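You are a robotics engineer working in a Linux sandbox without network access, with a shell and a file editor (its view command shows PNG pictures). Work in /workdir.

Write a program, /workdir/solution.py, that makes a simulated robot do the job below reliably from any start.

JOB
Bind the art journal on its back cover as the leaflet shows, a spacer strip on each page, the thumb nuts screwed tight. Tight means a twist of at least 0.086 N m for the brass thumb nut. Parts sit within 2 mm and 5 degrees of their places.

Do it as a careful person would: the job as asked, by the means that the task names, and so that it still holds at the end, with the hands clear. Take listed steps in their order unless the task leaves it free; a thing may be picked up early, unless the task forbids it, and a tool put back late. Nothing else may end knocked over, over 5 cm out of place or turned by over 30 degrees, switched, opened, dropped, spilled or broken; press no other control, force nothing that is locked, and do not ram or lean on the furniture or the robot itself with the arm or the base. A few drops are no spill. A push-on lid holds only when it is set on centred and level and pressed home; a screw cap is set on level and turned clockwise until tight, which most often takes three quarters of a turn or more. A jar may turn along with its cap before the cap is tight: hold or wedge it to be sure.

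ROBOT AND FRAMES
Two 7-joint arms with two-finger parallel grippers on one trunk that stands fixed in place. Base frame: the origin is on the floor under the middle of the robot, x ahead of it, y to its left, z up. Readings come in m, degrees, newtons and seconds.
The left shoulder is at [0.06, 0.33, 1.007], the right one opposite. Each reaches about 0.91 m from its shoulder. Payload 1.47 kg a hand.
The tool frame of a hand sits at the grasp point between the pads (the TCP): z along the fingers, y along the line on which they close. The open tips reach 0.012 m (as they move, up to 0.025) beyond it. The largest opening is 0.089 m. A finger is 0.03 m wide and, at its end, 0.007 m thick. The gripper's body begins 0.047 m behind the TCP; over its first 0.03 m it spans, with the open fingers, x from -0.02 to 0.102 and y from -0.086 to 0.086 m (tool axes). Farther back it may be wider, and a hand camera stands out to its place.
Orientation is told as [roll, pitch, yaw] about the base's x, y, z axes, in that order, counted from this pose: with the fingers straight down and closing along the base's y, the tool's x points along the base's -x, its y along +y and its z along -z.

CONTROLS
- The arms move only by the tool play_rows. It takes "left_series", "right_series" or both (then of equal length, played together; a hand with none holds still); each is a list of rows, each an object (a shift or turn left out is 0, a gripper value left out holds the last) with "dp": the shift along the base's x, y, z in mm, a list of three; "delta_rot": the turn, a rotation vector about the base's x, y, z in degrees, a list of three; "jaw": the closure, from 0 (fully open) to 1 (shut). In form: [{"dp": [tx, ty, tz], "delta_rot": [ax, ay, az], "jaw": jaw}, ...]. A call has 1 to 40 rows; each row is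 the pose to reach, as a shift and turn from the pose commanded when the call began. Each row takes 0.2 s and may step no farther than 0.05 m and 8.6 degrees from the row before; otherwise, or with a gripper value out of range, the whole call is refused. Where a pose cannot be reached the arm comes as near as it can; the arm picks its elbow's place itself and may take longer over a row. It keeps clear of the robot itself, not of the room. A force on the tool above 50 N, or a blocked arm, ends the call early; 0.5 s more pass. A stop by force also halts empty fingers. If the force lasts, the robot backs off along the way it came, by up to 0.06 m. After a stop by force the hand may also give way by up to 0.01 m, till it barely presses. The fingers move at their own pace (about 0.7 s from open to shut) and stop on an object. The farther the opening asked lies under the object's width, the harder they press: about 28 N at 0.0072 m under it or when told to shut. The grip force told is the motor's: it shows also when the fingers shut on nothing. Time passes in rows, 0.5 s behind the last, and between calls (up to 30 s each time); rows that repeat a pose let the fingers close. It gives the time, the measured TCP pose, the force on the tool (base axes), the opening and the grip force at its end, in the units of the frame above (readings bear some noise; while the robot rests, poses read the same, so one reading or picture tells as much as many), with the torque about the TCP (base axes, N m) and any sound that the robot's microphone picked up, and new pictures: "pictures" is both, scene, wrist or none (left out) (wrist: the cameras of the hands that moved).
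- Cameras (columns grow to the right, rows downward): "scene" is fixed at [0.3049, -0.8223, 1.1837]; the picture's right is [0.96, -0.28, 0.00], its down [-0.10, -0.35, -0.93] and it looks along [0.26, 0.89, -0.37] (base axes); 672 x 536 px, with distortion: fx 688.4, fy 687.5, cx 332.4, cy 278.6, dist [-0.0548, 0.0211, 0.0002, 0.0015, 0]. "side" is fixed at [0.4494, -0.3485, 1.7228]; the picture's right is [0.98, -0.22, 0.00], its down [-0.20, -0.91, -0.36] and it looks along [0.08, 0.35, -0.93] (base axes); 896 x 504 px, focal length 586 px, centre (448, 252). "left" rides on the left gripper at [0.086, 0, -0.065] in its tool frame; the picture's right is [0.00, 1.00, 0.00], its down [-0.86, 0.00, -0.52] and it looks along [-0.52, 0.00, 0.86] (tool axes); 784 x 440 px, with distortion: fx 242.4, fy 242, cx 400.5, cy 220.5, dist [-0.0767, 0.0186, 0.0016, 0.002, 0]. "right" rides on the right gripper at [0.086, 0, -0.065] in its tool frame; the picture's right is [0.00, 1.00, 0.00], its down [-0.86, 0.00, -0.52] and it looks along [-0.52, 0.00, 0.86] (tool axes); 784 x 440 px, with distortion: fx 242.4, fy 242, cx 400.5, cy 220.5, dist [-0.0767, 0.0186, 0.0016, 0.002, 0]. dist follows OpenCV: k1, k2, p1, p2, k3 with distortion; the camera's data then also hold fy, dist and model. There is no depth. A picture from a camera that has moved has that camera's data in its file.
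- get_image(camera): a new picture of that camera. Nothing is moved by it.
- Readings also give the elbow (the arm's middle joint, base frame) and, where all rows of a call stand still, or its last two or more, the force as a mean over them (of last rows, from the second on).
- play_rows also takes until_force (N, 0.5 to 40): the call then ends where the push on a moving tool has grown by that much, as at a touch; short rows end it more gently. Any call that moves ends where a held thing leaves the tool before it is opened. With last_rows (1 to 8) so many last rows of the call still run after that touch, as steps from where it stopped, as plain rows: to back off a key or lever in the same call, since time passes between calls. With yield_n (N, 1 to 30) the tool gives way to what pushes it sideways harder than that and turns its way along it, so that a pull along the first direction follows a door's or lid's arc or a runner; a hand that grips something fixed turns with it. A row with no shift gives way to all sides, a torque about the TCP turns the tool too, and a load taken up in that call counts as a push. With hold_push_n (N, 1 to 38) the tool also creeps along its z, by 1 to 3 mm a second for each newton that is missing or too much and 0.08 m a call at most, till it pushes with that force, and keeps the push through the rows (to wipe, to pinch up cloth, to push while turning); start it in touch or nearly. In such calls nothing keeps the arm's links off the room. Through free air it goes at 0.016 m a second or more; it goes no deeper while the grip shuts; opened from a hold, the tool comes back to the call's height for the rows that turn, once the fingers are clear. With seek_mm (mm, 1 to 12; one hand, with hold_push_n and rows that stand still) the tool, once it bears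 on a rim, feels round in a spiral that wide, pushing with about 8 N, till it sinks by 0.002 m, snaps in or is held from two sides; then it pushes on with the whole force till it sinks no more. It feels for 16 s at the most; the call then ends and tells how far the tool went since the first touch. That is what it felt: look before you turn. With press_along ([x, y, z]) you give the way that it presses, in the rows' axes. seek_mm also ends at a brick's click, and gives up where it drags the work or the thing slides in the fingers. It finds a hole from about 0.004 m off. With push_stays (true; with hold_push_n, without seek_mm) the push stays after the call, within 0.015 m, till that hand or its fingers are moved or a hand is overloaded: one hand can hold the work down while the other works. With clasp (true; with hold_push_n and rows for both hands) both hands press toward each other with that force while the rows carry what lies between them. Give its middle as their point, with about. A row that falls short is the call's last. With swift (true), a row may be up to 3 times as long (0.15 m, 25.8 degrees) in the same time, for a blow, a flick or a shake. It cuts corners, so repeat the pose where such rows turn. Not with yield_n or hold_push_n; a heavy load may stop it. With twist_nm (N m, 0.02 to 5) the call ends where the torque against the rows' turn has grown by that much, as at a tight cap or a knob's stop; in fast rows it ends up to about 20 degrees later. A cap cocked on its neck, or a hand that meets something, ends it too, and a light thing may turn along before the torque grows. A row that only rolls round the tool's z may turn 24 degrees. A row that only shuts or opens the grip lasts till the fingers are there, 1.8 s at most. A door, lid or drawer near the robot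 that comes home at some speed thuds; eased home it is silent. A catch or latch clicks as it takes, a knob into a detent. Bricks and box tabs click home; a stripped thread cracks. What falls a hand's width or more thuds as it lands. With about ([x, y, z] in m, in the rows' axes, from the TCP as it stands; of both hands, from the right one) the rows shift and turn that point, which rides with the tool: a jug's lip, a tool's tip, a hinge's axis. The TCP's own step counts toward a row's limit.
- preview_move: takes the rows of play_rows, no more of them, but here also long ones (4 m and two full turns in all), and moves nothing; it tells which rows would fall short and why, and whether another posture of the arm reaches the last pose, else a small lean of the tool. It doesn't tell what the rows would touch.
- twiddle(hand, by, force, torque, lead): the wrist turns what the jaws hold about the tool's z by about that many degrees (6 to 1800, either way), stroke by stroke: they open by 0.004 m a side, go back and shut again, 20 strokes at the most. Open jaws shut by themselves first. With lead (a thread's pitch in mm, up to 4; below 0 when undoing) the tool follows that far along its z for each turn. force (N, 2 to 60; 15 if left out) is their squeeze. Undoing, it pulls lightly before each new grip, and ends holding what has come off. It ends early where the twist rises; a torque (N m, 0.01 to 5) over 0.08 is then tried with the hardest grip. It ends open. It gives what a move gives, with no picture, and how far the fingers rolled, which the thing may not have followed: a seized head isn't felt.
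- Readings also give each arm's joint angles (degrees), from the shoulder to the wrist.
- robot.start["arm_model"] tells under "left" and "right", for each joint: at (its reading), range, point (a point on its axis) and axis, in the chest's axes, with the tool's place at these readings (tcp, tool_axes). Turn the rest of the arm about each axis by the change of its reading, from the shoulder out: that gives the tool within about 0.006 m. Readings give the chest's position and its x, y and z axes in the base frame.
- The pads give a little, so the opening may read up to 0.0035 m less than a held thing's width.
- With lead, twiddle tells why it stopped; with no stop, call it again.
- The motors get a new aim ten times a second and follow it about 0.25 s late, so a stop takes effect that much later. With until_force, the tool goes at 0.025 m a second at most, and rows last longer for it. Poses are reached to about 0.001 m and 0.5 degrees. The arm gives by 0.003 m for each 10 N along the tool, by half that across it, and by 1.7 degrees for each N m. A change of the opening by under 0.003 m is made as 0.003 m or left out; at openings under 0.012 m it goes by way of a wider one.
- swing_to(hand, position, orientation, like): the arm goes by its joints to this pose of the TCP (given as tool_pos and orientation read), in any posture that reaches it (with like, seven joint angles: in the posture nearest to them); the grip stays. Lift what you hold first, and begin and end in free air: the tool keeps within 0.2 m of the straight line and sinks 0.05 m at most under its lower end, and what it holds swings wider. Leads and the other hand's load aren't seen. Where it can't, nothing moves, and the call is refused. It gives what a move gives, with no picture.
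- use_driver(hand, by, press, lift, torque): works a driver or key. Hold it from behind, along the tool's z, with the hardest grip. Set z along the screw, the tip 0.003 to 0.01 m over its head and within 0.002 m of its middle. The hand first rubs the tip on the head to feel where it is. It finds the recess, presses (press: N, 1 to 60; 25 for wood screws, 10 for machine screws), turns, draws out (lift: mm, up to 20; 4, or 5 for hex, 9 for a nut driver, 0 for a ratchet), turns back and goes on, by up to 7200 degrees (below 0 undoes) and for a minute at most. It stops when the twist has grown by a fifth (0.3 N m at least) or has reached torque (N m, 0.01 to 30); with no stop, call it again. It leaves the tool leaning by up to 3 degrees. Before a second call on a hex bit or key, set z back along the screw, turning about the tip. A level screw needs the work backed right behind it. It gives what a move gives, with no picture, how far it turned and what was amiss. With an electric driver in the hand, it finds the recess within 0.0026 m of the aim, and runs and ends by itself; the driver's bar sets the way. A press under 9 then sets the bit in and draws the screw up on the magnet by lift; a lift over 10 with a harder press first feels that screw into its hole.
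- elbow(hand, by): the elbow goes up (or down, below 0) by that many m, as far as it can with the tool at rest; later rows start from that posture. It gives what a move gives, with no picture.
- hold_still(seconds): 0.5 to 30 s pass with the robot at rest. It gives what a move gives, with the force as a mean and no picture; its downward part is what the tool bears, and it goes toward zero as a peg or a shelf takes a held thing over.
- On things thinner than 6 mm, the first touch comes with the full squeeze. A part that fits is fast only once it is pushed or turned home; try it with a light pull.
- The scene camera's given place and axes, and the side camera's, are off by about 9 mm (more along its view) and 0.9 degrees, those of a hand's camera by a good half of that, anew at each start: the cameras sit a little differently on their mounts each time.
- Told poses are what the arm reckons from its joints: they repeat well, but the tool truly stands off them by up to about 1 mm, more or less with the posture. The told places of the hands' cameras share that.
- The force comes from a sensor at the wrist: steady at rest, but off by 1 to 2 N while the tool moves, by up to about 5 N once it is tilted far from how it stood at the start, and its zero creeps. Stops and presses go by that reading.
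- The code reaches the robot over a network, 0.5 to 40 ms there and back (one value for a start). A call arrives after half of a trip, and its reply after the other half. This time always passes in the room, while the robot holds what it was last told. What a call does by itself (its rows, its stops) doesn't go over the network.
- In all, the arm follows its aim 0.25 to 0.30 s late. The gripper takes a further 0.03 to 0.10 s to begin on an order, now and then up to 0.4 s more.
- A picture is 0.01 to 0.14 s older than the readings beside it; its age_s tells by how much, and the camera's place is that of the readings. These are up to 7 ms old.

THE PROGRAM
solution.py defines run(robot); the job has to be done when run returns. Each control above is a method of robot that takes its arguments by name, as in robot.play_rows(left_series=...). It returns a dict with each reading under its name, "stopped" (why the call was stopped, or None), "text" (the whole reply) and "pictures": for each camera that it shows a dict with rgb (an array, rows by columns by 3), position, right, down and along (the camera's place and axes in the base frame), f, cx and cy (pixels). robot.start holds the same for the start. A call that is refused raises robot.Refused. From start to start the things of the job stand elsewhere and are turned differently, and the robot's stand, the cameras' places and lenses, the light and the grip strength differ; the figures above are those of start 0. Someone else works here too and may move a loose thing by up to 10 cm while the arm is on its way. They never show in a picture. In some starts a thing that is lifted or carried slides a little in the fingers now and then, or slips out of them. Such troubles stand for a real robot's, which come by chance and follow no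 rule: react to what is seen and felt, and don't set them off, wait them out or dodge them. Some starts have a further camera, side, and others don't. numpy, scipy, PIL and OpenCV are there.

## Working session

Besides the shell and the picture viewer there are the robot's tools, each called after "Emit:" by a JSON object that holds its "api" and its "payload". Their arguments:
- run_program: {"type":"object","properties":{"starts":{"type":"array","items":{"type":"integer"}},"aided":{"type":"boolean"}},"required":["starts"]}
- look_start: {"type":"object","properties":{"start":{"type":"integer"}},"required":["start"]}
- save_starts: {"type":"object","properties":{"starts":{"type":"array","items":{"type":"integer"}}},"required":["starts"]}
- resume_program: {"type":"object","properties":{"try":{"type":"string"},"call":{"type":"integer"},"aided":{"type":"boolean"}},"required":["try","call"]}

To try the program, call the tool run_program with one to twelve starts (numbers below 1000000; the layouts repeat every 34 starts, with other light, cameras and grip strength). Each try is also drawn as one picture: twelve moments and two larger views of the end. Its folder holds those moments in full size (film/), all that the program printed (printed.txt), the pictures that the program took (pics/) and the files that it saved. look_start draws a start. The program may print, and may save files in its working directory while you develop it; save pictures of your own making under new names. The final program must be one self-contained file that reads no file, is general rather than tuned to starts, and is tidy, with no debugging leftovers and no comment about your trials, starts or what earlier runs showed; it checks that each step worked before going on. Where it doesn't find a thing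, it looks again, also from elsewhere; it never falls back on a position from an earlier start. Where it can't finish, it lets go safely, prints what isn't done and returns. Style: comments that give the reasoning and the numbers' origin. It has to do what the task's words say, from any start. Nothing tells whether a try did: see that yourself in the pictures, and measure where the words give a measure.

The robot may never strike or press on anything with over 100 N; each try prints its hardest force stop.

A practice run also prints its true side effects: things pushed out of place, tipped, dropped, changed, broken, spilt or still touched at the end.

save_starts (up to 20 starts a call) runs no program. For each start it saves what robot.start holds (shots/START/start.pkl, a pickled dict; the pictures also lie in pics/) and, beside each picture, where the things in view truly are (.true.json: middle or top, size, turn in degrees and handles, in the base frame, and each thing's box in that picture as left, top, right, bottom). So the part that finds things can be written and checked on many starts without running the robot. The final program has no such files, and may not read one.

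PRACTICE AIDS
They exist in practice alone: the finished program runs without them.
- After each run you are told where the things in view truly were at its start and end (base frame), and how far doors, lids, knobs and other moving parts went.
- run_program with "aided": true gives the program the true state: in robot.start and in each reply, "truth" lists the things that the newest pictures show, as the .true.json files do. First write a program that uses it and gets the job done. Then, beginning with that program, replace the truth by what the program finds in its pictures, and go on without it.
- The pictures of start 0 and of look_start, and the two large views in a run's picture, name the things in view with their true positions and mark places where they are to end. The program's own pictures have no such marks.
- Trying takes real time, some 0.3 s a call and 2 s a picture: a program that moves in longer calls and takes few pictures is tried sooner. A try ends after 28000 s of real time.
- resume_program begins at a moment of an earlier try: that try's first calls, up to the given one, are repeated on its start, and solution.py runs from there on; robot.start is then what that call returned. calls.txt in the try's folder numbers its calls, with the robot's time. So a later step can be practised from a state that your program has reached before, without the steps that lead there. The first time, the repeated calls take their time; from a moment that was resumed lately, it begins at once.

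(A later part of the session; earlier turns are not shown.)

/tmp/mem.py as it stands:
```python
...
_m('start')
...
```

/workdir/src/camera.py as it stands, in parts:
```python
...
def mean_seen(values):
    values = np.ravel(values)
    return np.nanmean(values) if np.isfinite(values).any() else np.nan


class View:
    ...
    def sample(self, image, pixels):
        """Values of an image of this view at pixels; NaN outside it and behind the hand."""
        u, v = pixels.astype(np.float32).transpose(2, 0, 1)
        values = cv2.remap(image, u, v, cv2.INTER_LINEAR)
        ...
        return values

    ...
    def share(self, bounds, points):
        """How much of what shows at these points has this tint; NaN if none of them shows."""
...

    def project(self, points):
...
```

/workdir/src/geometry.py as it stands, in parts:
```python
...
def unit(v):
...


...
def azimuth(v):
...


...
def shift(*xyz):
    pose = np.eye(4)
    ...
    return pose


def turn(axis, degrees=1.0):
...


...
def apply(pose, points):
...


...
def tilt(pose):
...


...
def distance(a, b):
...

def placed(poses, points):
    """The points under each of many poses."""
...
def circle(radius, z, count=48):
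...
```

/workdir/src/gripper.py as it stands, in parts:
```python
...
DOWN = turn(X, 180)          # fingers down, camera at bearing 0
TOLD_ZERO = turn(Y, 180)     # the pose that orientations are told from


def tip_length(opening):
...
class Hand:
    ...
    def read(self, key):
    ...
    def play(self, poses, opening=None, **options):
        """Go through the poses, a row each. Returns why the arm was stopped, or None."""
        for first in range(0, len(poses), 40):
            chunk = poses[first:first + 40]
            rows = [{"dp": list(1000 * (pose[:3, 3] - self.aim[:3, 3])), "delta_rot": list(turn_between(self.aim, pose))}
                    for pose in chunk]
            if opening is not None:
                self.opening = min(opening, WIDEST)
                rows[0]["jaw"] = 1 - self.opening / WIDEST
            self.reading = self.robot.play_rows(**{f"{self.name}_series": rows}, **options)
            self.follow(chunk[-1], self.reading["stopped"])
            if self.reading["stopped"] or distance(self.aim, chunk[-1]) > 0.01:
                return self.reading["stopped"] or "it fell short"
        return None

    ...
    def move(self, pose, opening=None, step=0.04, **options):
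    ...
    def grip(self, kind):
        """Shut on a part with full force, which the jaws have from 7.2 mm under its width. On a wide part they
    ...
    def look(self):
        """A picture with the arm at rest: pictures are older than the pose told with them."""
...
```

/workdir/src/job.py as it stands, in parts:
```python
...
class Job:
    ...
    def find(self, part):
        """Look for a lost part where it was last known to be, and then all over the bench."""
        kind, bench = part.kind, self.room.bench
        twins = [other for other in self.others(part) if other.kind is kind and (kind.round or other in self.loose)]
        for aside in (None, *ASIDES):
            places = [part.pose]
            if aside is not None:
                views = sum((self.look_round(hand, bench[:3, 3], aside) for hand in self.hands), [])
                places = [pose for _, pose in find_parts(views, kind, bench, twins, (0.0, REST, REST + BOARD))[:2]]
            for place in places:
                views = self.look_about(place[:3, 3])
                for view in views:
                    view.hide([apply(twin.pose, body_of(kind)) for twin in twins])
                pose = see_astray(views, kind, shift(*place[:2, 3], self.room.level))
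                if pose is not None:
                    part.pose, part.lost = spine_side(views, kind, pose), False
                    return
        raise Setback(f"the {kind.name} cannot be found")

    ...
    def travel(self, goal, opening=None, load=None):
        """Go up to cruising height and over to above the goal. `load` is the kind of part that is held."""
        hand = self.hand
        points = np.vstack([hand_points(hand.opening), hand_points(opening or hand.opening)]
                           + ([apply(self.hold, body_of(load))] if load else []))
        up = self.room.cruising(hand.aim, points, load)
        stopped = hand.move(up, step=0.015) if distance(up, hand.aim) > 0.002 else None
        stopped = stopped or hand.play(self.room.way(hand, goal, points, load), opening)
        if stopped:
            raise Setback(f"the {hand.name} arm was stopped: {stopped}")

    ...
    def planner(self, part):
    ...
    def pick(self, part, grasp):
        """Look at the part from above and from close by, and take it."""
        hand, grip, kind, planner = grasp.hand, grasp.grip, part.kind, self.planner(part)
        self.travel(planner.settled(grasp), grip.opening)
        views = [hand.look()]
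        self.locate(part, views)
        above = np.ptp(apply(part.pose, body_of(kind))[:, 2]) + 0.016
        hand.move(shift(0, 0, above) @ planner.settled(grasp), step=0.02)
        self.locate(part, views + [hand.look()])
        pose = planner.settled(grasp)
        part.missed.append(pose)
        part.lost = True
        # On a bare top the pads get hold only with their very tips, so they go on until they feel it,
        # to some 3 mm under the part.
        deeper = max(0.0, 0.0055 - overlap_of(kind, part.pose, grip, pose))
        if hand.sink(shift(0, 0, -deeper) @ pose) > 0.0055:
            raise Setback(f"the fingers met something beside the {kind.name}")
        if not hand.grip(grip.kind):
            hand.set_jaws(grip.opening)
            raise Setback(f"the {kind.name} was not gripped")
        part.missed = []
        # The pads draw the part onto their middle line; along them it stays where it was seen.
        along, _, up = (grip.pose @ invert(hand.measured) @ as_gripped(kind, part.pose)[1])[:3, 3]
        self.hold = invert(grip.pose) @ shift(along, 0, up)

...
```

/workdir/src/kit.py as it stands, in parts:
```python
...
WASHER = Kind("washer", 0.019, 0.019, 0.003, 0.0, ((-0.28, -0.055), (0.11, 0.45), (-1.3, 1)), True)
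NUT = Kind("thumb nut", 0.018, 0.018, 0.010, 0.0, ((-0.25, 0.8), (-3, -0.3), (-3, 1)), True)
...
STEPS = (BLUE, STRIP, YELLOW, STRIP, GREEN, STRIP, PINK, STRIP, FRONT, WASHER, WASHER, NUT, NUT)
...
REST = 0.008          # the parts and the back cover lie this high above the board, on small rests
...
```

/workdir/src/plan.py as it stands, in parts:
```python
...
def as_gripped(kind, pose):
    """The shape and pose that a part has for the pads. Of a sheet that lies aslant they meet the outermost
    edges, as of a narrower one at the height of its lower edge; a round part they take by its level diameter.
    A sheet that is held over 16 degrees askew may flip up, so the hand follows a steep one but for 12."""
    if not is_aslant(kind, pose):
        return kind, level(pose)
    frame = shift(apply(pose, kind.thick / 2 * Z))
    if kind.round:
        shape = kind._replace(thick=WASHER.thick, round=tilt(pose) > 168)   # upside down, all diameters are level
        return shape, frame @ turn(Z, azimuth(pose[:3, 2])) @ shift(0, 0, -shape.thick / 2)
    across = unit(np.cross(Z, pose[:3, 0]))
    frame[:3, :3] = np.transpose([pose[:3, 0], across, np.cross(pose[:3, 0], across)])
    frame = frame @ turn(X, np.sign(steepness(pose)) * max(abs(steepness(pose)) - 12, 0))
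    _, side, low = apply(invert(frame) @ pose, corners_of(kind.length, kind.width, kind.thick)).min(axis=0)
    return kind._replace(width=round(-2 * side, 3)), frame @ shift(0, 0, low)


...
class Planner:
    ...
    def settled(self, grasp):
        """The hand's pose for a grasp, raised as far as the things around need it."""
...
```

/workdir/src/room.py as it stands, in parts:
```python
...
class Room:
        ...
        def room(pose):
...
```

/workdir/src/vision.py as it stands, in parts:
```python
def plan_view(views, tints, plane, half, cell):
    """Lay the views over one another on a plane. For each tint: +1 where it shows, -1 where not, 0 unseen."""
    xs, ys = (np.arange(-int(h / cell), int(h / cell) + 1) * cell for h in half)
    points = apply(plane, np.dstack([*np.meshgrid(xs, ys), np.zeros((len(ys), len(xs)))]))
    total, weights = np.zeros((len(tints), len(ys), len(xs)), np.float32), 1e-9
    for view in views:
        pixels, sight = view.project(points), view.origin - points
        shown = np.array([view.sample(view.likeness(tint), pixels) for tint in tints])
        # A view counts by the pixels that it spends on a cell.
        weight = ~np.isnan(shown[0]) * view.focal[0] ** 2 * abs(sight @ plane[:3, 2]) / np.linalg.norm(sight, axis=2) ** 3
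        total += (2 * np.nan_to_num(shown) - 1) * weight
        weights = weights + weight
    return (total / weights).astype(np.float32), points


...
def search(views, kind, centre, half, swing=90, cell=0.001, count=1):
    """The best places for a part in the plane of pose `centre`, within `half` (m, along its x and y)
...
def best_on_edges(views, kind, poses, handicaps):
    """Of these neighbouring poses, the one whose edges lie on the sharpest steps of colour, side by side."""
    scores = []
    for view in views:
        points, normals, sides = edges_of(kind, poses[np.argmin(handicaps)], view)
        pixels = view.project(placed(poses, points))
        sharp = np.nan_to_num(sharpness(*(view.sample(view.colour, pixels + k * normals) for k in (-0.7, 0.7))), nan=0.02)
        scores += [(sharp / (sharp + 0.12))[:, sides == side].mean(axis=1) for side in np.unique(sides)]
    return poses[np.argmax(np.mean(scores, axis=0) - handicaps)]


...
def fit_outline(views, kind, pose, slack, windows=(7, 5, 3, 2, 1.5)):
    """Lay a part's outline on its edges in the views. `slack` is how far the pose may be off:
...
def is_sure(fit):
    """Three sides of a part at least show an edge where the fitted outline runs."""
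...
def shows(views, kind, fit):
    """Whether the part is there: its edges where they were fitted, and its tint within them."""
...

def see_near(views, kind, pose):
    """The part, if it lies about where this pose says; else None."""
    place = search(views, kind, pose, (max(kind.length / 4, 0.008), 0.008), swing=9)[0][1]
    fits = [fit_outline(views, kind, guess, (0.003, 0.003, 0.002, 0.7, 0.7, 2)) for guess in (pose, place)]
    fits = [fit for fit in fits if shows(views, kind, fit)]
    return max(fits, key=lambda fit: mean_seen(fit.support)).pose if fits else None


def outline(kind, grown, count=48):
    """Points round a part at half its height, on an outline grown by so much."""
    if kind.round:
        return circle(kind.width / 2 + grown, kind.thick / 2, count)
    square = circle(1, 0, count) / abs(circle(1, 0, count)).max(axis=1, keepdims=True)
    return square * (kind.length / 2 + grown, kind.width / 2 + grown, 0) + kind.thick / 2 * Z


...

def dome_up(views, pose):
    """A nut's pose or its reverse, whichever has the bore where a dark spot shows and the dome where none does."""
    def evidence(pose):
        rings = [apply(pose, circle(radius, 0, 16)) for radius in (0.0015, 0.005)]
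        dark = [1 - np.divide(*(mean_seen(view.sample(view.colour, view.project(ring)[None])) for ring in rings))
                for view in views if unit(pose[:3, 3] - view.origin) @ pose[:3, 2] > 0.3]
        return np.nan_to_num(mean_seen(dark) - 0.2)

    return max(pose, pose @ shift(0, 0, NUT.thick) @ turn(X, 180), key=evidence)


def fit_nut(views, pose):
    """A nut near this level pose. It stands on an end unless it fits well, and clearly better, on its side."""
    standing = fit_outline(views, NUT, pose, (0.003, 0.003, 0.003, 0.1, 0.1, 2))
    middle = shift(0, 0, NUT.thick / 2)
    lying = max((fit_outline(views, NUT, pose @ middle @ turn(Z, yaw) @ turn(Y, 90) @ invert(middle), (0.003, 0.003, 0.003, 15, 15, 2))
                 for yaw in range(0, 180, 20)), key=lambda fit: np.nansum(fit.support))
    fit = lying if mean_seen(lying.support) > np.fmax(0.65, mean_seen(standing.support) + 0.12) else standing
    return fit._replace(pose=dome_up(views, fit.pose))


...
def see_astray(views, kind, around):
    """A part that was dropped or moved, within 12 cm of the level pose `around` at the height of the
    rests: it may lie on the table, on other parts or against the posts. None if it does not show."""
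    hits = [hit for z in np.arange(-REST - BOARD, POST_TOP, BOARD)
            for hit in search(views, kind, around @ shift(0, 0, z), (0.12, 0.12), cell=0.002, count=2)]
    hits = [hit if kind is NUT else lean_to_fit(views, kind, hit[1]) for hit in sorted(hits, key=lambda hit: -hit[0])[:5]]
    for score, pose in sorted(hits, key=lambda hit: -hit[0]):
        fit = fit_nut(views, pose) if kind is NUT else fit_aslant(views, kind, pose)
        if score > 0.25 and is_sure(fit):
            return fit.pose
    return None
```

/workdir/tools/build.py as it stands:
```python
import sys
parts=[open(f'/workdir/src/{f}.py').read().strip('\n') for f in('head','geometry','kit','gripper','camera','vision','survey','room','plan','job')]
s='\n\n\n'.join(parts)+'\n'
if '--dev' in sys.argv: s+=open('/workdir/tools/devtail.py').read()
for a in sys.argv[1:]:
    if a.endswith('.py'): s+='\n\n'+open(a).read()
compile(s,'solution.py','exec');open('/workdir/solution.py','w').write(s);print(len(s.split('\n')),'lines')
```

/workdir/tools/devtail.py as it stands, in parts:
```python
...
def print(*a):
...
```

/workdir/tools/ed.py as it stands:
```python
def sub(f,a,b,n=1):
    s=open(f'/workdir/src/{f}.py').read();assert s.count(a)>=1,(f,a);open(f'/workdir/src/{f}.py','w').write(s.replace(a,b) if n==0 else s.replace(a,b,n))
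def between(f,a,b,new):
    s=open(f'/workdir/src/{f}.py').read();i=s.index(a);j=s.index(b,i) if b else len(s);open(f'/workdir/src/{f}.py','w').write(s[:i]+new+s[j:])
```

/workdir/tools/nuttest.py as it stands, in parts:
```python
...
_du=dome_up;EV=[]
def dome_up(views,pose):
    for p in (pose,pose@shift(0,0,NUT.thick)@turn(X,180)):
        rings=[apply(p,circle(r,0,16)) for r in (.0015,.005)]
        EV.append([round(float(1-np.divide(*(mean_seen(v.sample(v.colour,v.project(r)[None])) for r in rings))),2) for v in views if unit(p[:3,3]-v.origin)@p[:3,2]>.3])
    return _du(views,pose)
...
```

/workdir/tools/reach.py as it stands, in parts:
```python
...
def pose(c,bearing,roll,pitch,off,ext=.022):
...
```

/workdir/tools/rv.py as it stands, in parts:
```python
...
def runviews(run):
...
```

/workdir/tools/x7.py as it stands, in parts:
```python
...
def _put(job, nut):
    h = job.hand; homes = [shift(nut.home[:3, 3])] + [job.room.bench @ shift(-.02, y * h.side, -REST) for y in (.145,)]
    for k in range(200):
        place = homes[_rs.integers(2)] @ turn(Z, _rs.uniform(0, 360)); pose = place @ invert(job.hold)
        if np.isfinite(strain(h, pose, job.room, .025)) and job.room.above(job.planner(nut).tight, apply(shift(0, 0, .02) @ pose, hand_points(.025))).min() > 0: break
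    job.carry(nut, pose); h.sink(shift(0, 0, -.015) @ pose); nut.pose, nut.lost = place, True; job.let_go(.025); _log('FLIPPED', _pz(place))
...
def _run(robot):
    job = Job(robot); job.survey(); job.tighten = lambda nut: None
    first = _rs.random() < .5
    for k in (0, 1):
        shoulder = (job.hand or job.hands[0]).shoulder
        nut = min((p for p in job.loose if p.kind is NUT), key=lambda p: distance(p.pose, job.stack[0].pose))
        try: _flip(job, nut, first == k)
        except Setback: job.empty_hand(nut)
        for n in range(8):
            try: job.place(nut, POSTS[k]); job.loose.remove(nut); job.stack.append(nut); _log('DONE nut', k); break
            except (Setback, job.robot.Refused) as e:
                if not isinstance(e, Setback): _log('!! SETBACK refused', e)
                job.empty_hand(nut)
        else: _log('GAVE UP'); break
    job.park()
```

```bash
cd /workdir; cat > /tmp/e2.py <<'EOF'
exec(open('/workdir/tools/ed.py').read())
sub('plan', '''        shape = kind._replace(thick=WASHER.thick, round=tilt(pose) > 168)   # upside down, all diameters are level
        return shape, frame @ turn(Z, azimuth(pose[:3, 2])) @ shift(0, 0, -shape.thick / 2)
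''', '''        shape = kind._replace(thick=WASHER.thick, round=tilt(pose) > 168)   # upside down, all diameters are level
        return shape, frame @ turn(Z, azimuth(pose[:3, 0 if shape.round else 2])) @ shift(0, 0, -shape.thick / 2)
''')
between('vision', 'def dome_up(', 'def fit_nut(', '''def dome_up(views, pose):
    """A nut's pose or its reverse, whichever has the bore where a dark spot shows and the dome where none does.
    The bore is 40 to 90 per cent darker than the face round it; the dome's darkest spot, 20."""
    def evidence(pose):
        rings = placed(pose[None], np.vstack([circle(radius, 0, 16) for radius in (0.0005, 0.0015, 0.0025, 0.0035, 0.0055)]))
        shown = [view.sample(view.colour, view.project(rings))[0].mean(axis=1)
                 for view in views if unit(pose[:3, 3] - view.origin) @ pose[:3, 2] > 0.3]
        return np.nan_to_num(mean_seen([1 - bright[:-16].min() / np.median(bright[-16:]) for bright in shown]) - 0.3)

    return max(pose, pose @ shift(0, 0, NUT.thick) @ turn(X, 180), key=evidence)


''')
EOF
python3 /tmp/e2.py; python3 tools/build.py; cat > tools/neart.py <<'EOF'
exec(open('/workdir/tools/rv.py').read())
K={k.name:k for k in STEPS};out={}
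for d in sys.argv[1:]:
    run=os.path.basename(d)
    if not os.path.exists(d+'/rec.pkl'): continue
    L=open(d+'/log.txt').read().split('\n');g=runviews(run);pics=[]
    for i,l in enumerate(L[:-4]):
        m=re.search(r'pic (\d+)',l)
        if not m or int(m.group(1))<13: continue
        n=int(m.group(1));a,b=[re.search(r'fit (.*?) (\d) \((\S+) (\S+) (\S+)\) yaw (\S+) tip \((\S+) (\S+)\) sup \((.*?)\)',x) for x in L[i+1:i+3]]
        if not(a and b and a.group(1)==b.group(1)) or 'book' in L[i+3] or 'fit' in L[i+3] or a.group(1) not in K: continue
        k=K[a.group(1)];x,y,z,yaw,t1,t2=map(float,a.groups()[2:8])
        if abs(t1)+abs(t2)>3: continue
        p=shift(x/1000,y/1000,z/1000)@turn(Z,yaw);v=g(n)
        sc,pl=search([v],k,p,(max(k.length/4,.008),.008),swing=9)[0];sh=v.share(k.tint,apply(p,outline(k,-.003)));sup=np.array([float(s) for s in a.group(9).split()])
        out.setdefault((k.name.split()[-1],a.group(2)),[]).append((sc,sh,distance(pl,p)*1000,np.sort(np.nan_to_num(sup,nan=1))[1]))
        if sh<.45 or np.isnan(sh) or 'not where' in L[i+3] or out[k.name.split()[-1],a.group(2)][-1][3]<.55: print(run,n,k.name,a.group(2),'score %.2f share %.2f d %.1f'%(sc,sh,distance(pl,p)*1000),sup,L[i+3][:40] if '!!' in L[i+3] else '',flush=True)
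for k,v in sorted(out.items()): print(k,len(v),'min/p10/med',*[np.nanpercentile(c,[0,10,50,90,100]).round(2) for c in np.array(v).T])
EOF
timeout 570 python3 tools/neart.py runs/020_* runs/021_*
```

```text
1723 lines
020_start112 92 thumb nut 1 score 0.25 share 0.00 d 12.7 [0.   0.01 0.18 0.41] !! SETBACK the thumb nut lies otherwise 
020_start112 93 thumb nut 1 score 0.92 share 1.00 d 0.0 [0.42 0.68 0.22 0.72] 
020_start112 94 thumb nut 2 score 0.85 share 1.00 d 0.0 [0.5  0.58 0.36 0.7 ] 
020_start112 100 thumb nut 1 score 0.94 share 1.00 d 1.0 [0.75 0.53 0.06 0.55] 
020_start112 101 thumb nut 2 score 0.96 share 1.00 d 1.0 [0.88 0.45 0.05 0.43] !! SETBACK the thumb nut is not where it
020_start112 104 thumb nut 3 score 0.86 share 0.91 d 1.0 [0.53 0.45 0.48 0.32] 
020_start112 107 thumb nut 1 score 0.92 share 0.99 d 1.0 [0.63 0.67 0.33 0.3 ] !! SETBACK the thumb nut is not where it
020_start112 174 thumb nut 1 score 0.91 share 0.90 d 2.2 [0.47 0.67 0.44 0.5 ] 
020_start112 175 thumb nut 2 score 0.95 share 1.00 d 2.0 [0.51 0.62 0.36 0.3 ] !! SETBACK the thumb nut is not where it
020_start112 415 thumb nut 3 score 0.96 share 0.95 d 2.8 [0.31 0.5  0.55 0.27] 
020_start112 416 thumb nut 1 score 0.91 share 0.99 d 1.0 [0.42 0.75 0.48 0.17] !! SETBACK the thumb nut is not where it
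020_start112 449 thumb nut 3 score 0.97 share 0.95 d 2.8 [0.38 0.39 0.44 0.33] 
020_start112 450 thumb nut 1 score 0.91 share 0.97 d 1.4 [0.21 0.67 0.33 0.43] !! SETBACK the thumb nut is not where it
020_start122 83 thumb nut 1 score 0.26 share 0.00 d 8.0 [0.   0.02 0.37 0.  ] !! SETBACK the thumb nut is not where it
020_start122 88 thumb nut 2 score -0.00 share 0.00 d 6.4 [0.39 0.5  0.37 0.28] !! SETBACK the thumb nut is not where it
020_start127 97 thumb nut 1 score -0.00 share 0.00 d 7.6 [0.   0.1  0.02 0.  ] !! SETBACK the thumb nut is not where it
020_start127 113 thumb nut 1 score 0.07 share 0.00 d 9.1 [0.07 0.02 0.18 0.01] !! SETBACK the thumb nut is not where it
021_start0 14 thumb nut 2 score 0.34 share 0.11 d 10.0 [0.48 0.5  0.4  0.67] 
021_start0 33 thumb nut 2 score 0.71 share 0.38 d 8.5 [0.79 0.85 0.86 0.83] 
021_start0 59 thumb nut 1 score 0.92 share 1.00 d 0.0 [0.32 0.66 0.36 0.42] !! SETBACK the thumb nut is not where it
021_start0 99 thumb nut 2 score 0.78 share 1.00 d 1.4 [0.5  0.7  0.62 0.42] 
021_start11 25 thumb nut 1 score 0.84 share 0.43 d 8.9 [0.84 0.83 0.68 1.  ] 
021_start11 26 thumb nut 2 score 0.79 share 0.44 d 8.5 [0.89 0.96 0.82 1.  ] 
021_start11 33 thumb nut 1 score 0.84 share 0.42 d 9.4 [1.   0.84 1.   1.  ] 
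021_start11 34 thumb nut 2 score 0.62 share 0.35 d 8.1 [1.   0.82 0.79 0.95] 
021_start17 23 thumb nut 1 score 0.77 share 0.42 d 8.1 [1.   1.   0.89 1.  ] 
021_start17 24 thumb nut 2 score 0.66 share 0.35 d 8.5 [0.56 0.96 0.71 0.92] 
021_start23 29 thumb nut 2 score 0.77 share 0.38 d 10.0 [0.75 0.89 0.84 0.71] 
021_start23 47 thumb nut 1 score 0.78 share 0.43 d 8.1 [0.74 1.   0.79 1.  ] 
021_start23 48 thumb nut 2 score 0.64 share 0.33 d 8.9 [0.79 0.62 0.66 1.  ] 
021_start29 14 thumb nut 2 score 0.29 share 0.00 d 9.8 [0.53 0.5  0.5  0.5 ] 
021_start29 20 thumb nut 1 score 0.98 share 1.00 d 1.0 [0.17 0.88 0.58 0.16] !! SETBACK the thumb nut is not where it
021_start29 24 thumb nut 1 score 0.99 share 1.00 d 1.4 [0.   0.83 0.83 0.11] !! SETBACK the thumb nut is not where it
021_start29 28 thumb nut 1 score 0.99 share 1.00 d 1.0 [0.   0.85 0.83 0.11] !! SETBACK the thumb nut is not where it
021_start29 32 thumb nut 1 score 0.98 share 1.00 d 1.0 [0.17 1.   0.75 0.11] !! SETBACK the thumb nut is not where it
021_start29 36 thumb nut 1 score 0.99 share 1.00 d 1.4 [0.   0.95 0.92 0.05] !! SETBACK the thumb nut is not where it
021_start29 40 thumb nut 1 score 0.98 share 1.00 d 2.0 [1.   0.55 0.   0.31] !! SETBACK the thumb nut is not where it
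021_start29 44 thumb nut 1 score 0.98 share 1.00 d 1.0 [0.   0.94 0.5  0.16] !! SETBACK the thumb nut is not where it
021_start29 48 thumb nut 1 score 0.98 share 1.00 d 1.0 [0.92 0.79 0.03 0.  ] !! SETBACK the thumb nut is not where it
021_start5 26 thumb nut 2 score -0.00 share 0.00 d 7.6 [0.37 0.5  0.53 0.5 ] 
021_start5 39 thumb nut 1 score 0.99 share 1.00 d 1.0 [0.06 1.   0.33 0.68] !! SETBACK the thumb nut is not where it
021_start5 43 thumb nut 1 score 0.99 share 1.00 d 2.0 [0.02 0.89 0.5  0.89] 
('cover', '1') 9 min/p10/med [0.51 0.52 0.55 0.55 0.56] [0.91 0.91 0.93 0.94 0.94] [0. 0. 0. 1. 1.] [0.95 0.95 0.96 0.96 0.97]
('cover', '2') 9 min/p10/med [0.51 0.53 0.55 0.56 0.56] [0.84 0.9  0.91 0.93 0.93] [0. 0. 0. 1. 1.] [0.89 0.94 0.96 0.96 0.98]
('nut', '1') 79 min/p10/med [-0.    0.76  0.94  0.98  0.99] [0.   0.49 1.   1.   1.  ] [ 0.    0.    1.    8.06 12.73] [0.   0.15 0.83 1.   1.  ]
('nut', '2') 62 min/p10/med [-0.    0.66  0.88  0.97  0.99] [0.   0.36 1.   1.   1.  ] [ 0.    0.    1.41  8.54 10.  ] [0.36 0.5  0.82 0.92 1.  ]
('nut', '3') 7 min/p10/med [0.79 0.83 0.96 0.98 0.98] [0.9  0.9  0.95 1.   1.  ] [0.   0.   1.   2.83 2.83] [0.31 0.35 0.61 0.92 0.94]
('page', '1') 37 min/p10/med [0.63 0.64 0.75 0.81 0.82] [0.86 0.9  0.97 0.97 0.98] [0. 0. 0. 1. 1.] [0.9  0.95 0.98 1.   1.  ]
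('page', '2') 37 min/p10/med [0.64 0.66 0.77 0.81 0.83] [0.87 0.9  0.96 0.97 0.98] [0. 0. 0. 1. 1.] [0.79 0.91 0.97 1.   1.  ]
('strip', '1') 37 min/p10/med [0.76 0.85 0.88 0.9  0.91] [0.74 0.95 0.99 1.   1.  ] [0. 0. 0. 1. 1.] [0.67 0.78 0.89 0.94 0.99]
('strip', '2') 37 min/p10/med [0.53 0.71 0.76 0.83 0.86] [0.6  0.88 0.93 0.95 0.98] [0. 0. 1. 1. 1.] [0.63 0.76 0.89 0.94 0.98]
('washer', '1') 18 min/p10/med [0.85 0.86 0.88 0.9  0.9 ] [1. 1. 1. 1. 1.] [0. 0. 1. 1. 1.] [0.84 0.89 1.   1.   1.  ]
('washer', '2') 18 min/p10/med [0.81 0.83 0.85 0.87 0.87] [0.98 1.   1.   1.   1.  ] [0. 0. 1. 1. 1.] [0.73 0.81 0.92 1.   1.  ]
```

```bash
cd /workdir; cat > /tmp/e3.py <<'EOF'
exec(open('/workdir/tools/ed.py').read())
between('vision', 'def see_near(', 'def outline(', '''def see_near(views, kind, pose):
    """The part, if it lies about where this pose says, and still does in the newest view; else None."""
    score, place = search(views, kind, pose, (max(kind.length / 4, 0.008), 0.008), swing=9)[0]
    fits = [fit_outline(views, kind, guess, (0.003, 0.003, 0.002, 0.7, 0.7, 2)) for guess in (pose, place)]
    fits = [fit for fit in fits if shows(views[-1:], kind, fit) or score > PLAIN and distance(fit.pose, place) < 0.003]
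    return max(fits, key=lambda fit: np.nansum(fit.support)).pose if fits else None


''')
sub('vision', '''        if score > 0.25 and is_sure(fit):''', '''        if score > (0.25 if is_sure(fit) else PLAIN):''')
sub('vision', '''def plan_view(views''', '''PLAIN = 0.8   # a match of tint this good proves a part even if its edges are faint, as those of brass on wood can be


def plan_view(views''')
sub('job', '''        self.travel(planner.settled(grasp), grip.opening)
        views = [hand.look()]
''', '''        self.travel(planner.settled(grasp), grip.opening)
        part.missed.append(planner.settled(grasp))   # until it is held
        views = [hand.look()]
''')
sub('job', '''        pose = planner.settled(grasp)
        part.missed.append(pose)
        part.lost = True
''', '''        pose, part.lost = planner.settled(grasp), True
''')
sub('job', '''                if pose is not None:
                    part.pose, part.lost''', '''                if pose is not None:
                    part.missed = part.missed if distance(pose, part.pose) < 0.02 else []
                    part.pose, part.lost''')
sub('job', '''        stopped = stopped or hand.play(self.room.way''', '''        if stopped == FELL_SHORT:   # at the end of its reach, an arm gets higher only by drawing in
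            stopped = hand.move(shift(0.04 * unit((hand.shoulder - up[:3, 3]) * (1, 1, 0))) @ up, step=0.015)
        stopped = stopped or hand.play(self.room.way''')
sub('gripper', '''or "it fell short"''', '''or FELL_SHORT''')
sub('gripper', '''TOLD_ZERO = turn(Y, 180)     # the pose that orientations are told from
''', '''TOLD_ZERO = turn(Y, 180)     # the pose that orientations are told from
FELL_SHORT = "it fell short"
''')
EOF
python3 /tmp/e3.py; sed -n 1,8p src/vision.py; head -8 src/camera.py; cat tools/build.py
python3 - <<'EOF'
s=open('/workdir/tools/x7.py').read()
s=s.replace("homes = [shift(nut.home[:3, 3])] + [","homes = [shift(nut.home[:3, 3]) if nut.home[2, 3] > .746 else job.room.bench @ shift(.03, .12 * h.side, -REST)] + [")
s=s.replace("job.loose.remove(nut); job.stack.append(nut);","nut.pose[2, 3] = job.room.level + .034; job.loose.remove(nut); job.stack.append(nut);")
s=s.replace("for n in range(8)","for n in range(10)")
open('/workdir/tools/x7.py','w').write(s)
EOF
python3 tools/build.py; timeout 550 python3 tools/mock.py tools/x7.py 2>&1 | grep -v '^  #\|^    fit\|^    left' | tail -4;  timeout 300 python3 tools/domet.py 021_start11 021_start17 2>&1 | cut -c1-200
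```

```text
PLAIN = 0.8   # a match of tint this good proves a part even if its edges are faint, as those of brass on wood can be


def plan_view(views, tints, plane, half, cell):
    """Lay the views over one another on a plane. For each tint: +1 where it shows, -1 where not, 0 unseen."""
    xs, ys = (np.arange(-int(h / cell), int(h / cell) + 1) * cell for h in half)
    points = apply(plane, np.dstack([*np.meshgrid(xs, ys), np.zeros((len(ys), len(xs)))]))
    total, weights = np.zeros((len(tints), len(ys), len(xs)), np.float32), 1e-9
BOARD_TINT = (0.23, -0.46, 5.0)   # the board's own tint, before a camera's cast and exposure


def mean_seen(values):
    values = np.ravel(values)
    return np.nanmean(values) if np.isfinite(values).any() else np.nan


import sys
parts=[open(f'/workdir/src/{f}.py').read().strip('\n') for f in('head','geometry','kit','gripper','camera','vision','survey','room','plan','job')]
s='\n\n\n'.join(parts)+'\n'
if '--dev' in sys.argv: s+=open('/workdir/tools/devtail.py').read()
for a in sys.argv[1:]:
    if a.endswith('.py'): s+='\n\n'+open(a).read()
compile(s,'solution.py','exec');open('/workdir/solution.py','w').write(s);print(len(s.split('\n')),'lines')
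1729 lines
FLIPPED (572.4 -325.6 750.0) yaw 64.8 tip (0.0 0.0)
== thumb nut (572.4 -325.6 778.2) yaw 108.8 tip (0.0 0.0) right roll 0 pitch 0 off 0 c1 facing -15 cpu 20 wall 19
DONE nut 1
END cpu 21 wall 19
11 17 true 0.0 got tilt 0 bore end [] dome end [0.14, 0.16, -0.18]
11 24 true 180.0 got tilt 180 bore end [0.9, 0.83, 0.79] dome end []
11 32 true 180.0 got tilt 180 bore end [0.72, 0.75, 0.9] dome end []
11 37 true 90.0 got tilt 89 bore end [0.81] dome end [0.12]
11 42 true 0.0 got tilt 0 bore end [] dome end [-0.03, 0.21, 0.19]
11 51 true 90.0 got tilt 92 bore end [0.37, 0.38] dome end []
11 56 true 180.0 got tilt 180 bore end [0.88, 0.71, 0.59] dome end []
11 69 true 180.0 got tilt 180 bore end [0.88, 0.65, 0.75] dome end []
11 77 true 180.0 got tilt 180 bore end [0.88, 0.56, 0.83] dome end []
17 17 true 90.0 got tilt 88 bore end [0.84] dome end []
17 22 true 180.0 got tilt 180 bore end [0.93, 0.9, 0.67] dome end []
17 27 true 90.0 got tilt 92 bore end [0.8] dome end [0.05]
17 32 true 0.0 got tilt 0 bore end [] dome end [-0.09, 0.26, 0.2]
```

```bash
cd /workdir; python3 tools/build.py; cat /tmp/rp.py | head -30; cat /tmp/mem.py; timeout 500 python3 /tmp/rp.py 020_start111 | grep RSS | tail -8; free -m; nproc
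```

```text
1729 lines
import sys
exec(open('/workdir/tools/replay.py').read().split("if __name__")[0])
R=load_run(sys.argv[1]);_REPLAY=True
exec(open('/workdir/solution.py').read());exec(open('/workdir/tools/devtail.py').read());exec(open('/tmp/mem.py').read())
def pixels(r):
    r=dict(r);r['pictures']={k:dict(p,rgb=cv2.imread(p['file'])[:,:,::-1].copy()) for k,p in r['pictures'].items()};return r
_Rec.keep=lambda *a:None
try: run(Fake(R))
except Done as e: print(e)
import resource
_m('start')
for nm in ('find_bench','calibrate','find_level','find_leaflet','find_parts','see_held'):
    _wrap(nm,lambda r,*a,nm=nm,**k:_m(nm))
for nm in ('take_stock','first_look','add'): _wrap(nm,lambda r,*a,nm=nm,**k:_m(nm),Job)
RSS see_held 478 330
RSS add 478 330
RSS see_held 486 300
RSS add 486 300
RSS see_held 486 300
RSS add 486 300
RSS see_held 486 300
RSS add 486 300
               total        used        free      shared  buff/cache   available
Mem:            3984         323        3122          13         772        3660
Swap:              0           0           0
2
```

```bash
cd /workdir; timeout 500 python3 /tmp/rp.py 020_start111 | grep RSS | uniq | head -24; sed -n 95,140p src/camera.py
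```

```text
RSS start 104 104
RSS find_bench 174 174
RSS first_look 174 128
RSS calibrate 205 134
RSS calibrate 240 166
RSS find_level 240 202
RSS find_leaflet 263 263
RSS find_parts 282 282
RSS find_parts 288 288
RSS find_parts 294 294
RSS find_parts 298 299
RSS find_parts 304 304
RSS find_parts 308 308
RSS take_stock 336 314
RSS see_held 474 317
RSS add 474 317
RSS see_held 474 301
RSS add 474 301
RSS see_held 474 317
RSS add 474 317
RSS see_held 474 301
RSS add 474 301
RSS see_held 474 317
RSS add 474 317
        flat = cv2.undistortPointsIter(((pixels - self.centre) / self.focal)[:, None], np.eye(3), self.dist,
                                       None, None, (cv2.TERM_CRITERIA_COUNT, 30, 0))[:, 0]
        return unit(np.c_[flat, np.ones(len(flat))])


def calibrate(views):
    """Find how a hand camera really sits on its mount, from pictures of the still scene.

    Two rays to the same spot of texture must meet; the mount is chosen so that they do. Returns
    the mount's correction and the spots' places, or None if the pictures do not settle it.
    """
    sift = cv2.SIFT_create(contrastThreshold=0.015, enable_precise_upscale=True)
    features = []
    for view in views:
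        spots, marks = sift.detectAndCompute(cv2.cvtColor(view.rgb, cv2.COLOR_RGB2GRAY), 1 - view.hidden)
        features.append((view.rays(np.array([s.pt for s in spots])), marks))
    pairs = [(i, j, features[i][0][best.queryIdx], features[j][0][best.trainIdx])
             for i in range(len(views)) for j in range(i)
             for best, second in cv2.BFMatcher().knnMatch(features[i][1], features[j][1], k=2)
             if best.distance < 0.7 * second.distance]
    first, second, ray1, ray2 = map(np.array, zip(*pairs))
    origins, axes = np.array([v.origin for v in views]), np.array([v.axes for v in views])

    def meet(mount):
        origin, frame = origins + axes @ mount[:3], axes @ Rot.from_rotvec(mount[3:]).as_matrix()
        a, b = np.einsum("nij,nj->ni", frame[first], ray1), np.einsum("nij,nj->ni", frame[second], ray2)
        base, normal = origin[second] - origin[first], np.cross(a, b)
        sine = np.linalg.norm(normal, axis=1) + 1e-9
        far1, far2 = ((np.cross(base, r) * normal).sum(1) / sine ** 2 for r in (b, a))
        miss = (base * normal).sum(1) / sine / np.hypot(far1, far2) * views[0].focal[0]
        sound = (np.minimum(far1, far2) > 0.08) & (np.maximum(far1, far2) < 1.5) & (sine > 0.05)
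        return miss, sound, origin[first] + a * far1[:, None]

    mount = np.zeros(6)
    for pixels in (6.0, 1.5, 0.5):
        miss, sound, _ = meet(mount)
        keep = sound & (abs(miss) < 3 * pixels)
        fit = least_squares(lambda m: meet(m)[0][keep], mount, loss="cauchy", f_scale=pixels, x_scale=0.002)
        mount = fit.x
    miss, sound, places = meet(mount)
    keep = sound & (abs(miss) < 0.7)
    doubt = 0.4 * np.sqrt(np.diag(np.linalg.pinv(fit.jac.T @ fit.jac)))   # for rays good to 0.4 pixels
    return (mount, places[keep]) if keep.sum() > 100 and doubt[:3].max() < 0.0006 else None
```

```bash
cd /workdir; cat > /tmp/e4.py <<'EOF'
exec(open('/workdir/tools/ed.py').read())
sub('vision', '''        pixels = view.project(placed(poses, points))
        sharp = np.nan_to_num''', '''        pixels = np.vstack([view.project(placed(some, points)).astype(np.float32) for some in np.array_split(poses, 10)])
        sharp = np.nan_to_num''')
sub('vision', '''view.sample(view.colour, pixels + k * normals) for k in (-0.7, 0.7))), nan=0.02)''', '''view.sample(view.colour, pixels + k * normals) for k in (-0.7, 0.7))), nan=0.02)''')
EOF
python3 /tmp/e4.py; python3 tools/build.py; timeout 500 python3 /tmp/rp.py 020_start111 | grep RSS | uniq | tail -3; python3 tools/build.py --dev
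```

```text
1729 lines
RSS add 360 329
RSS see_held 360 329
RSS add 360 329
1800 lines
```

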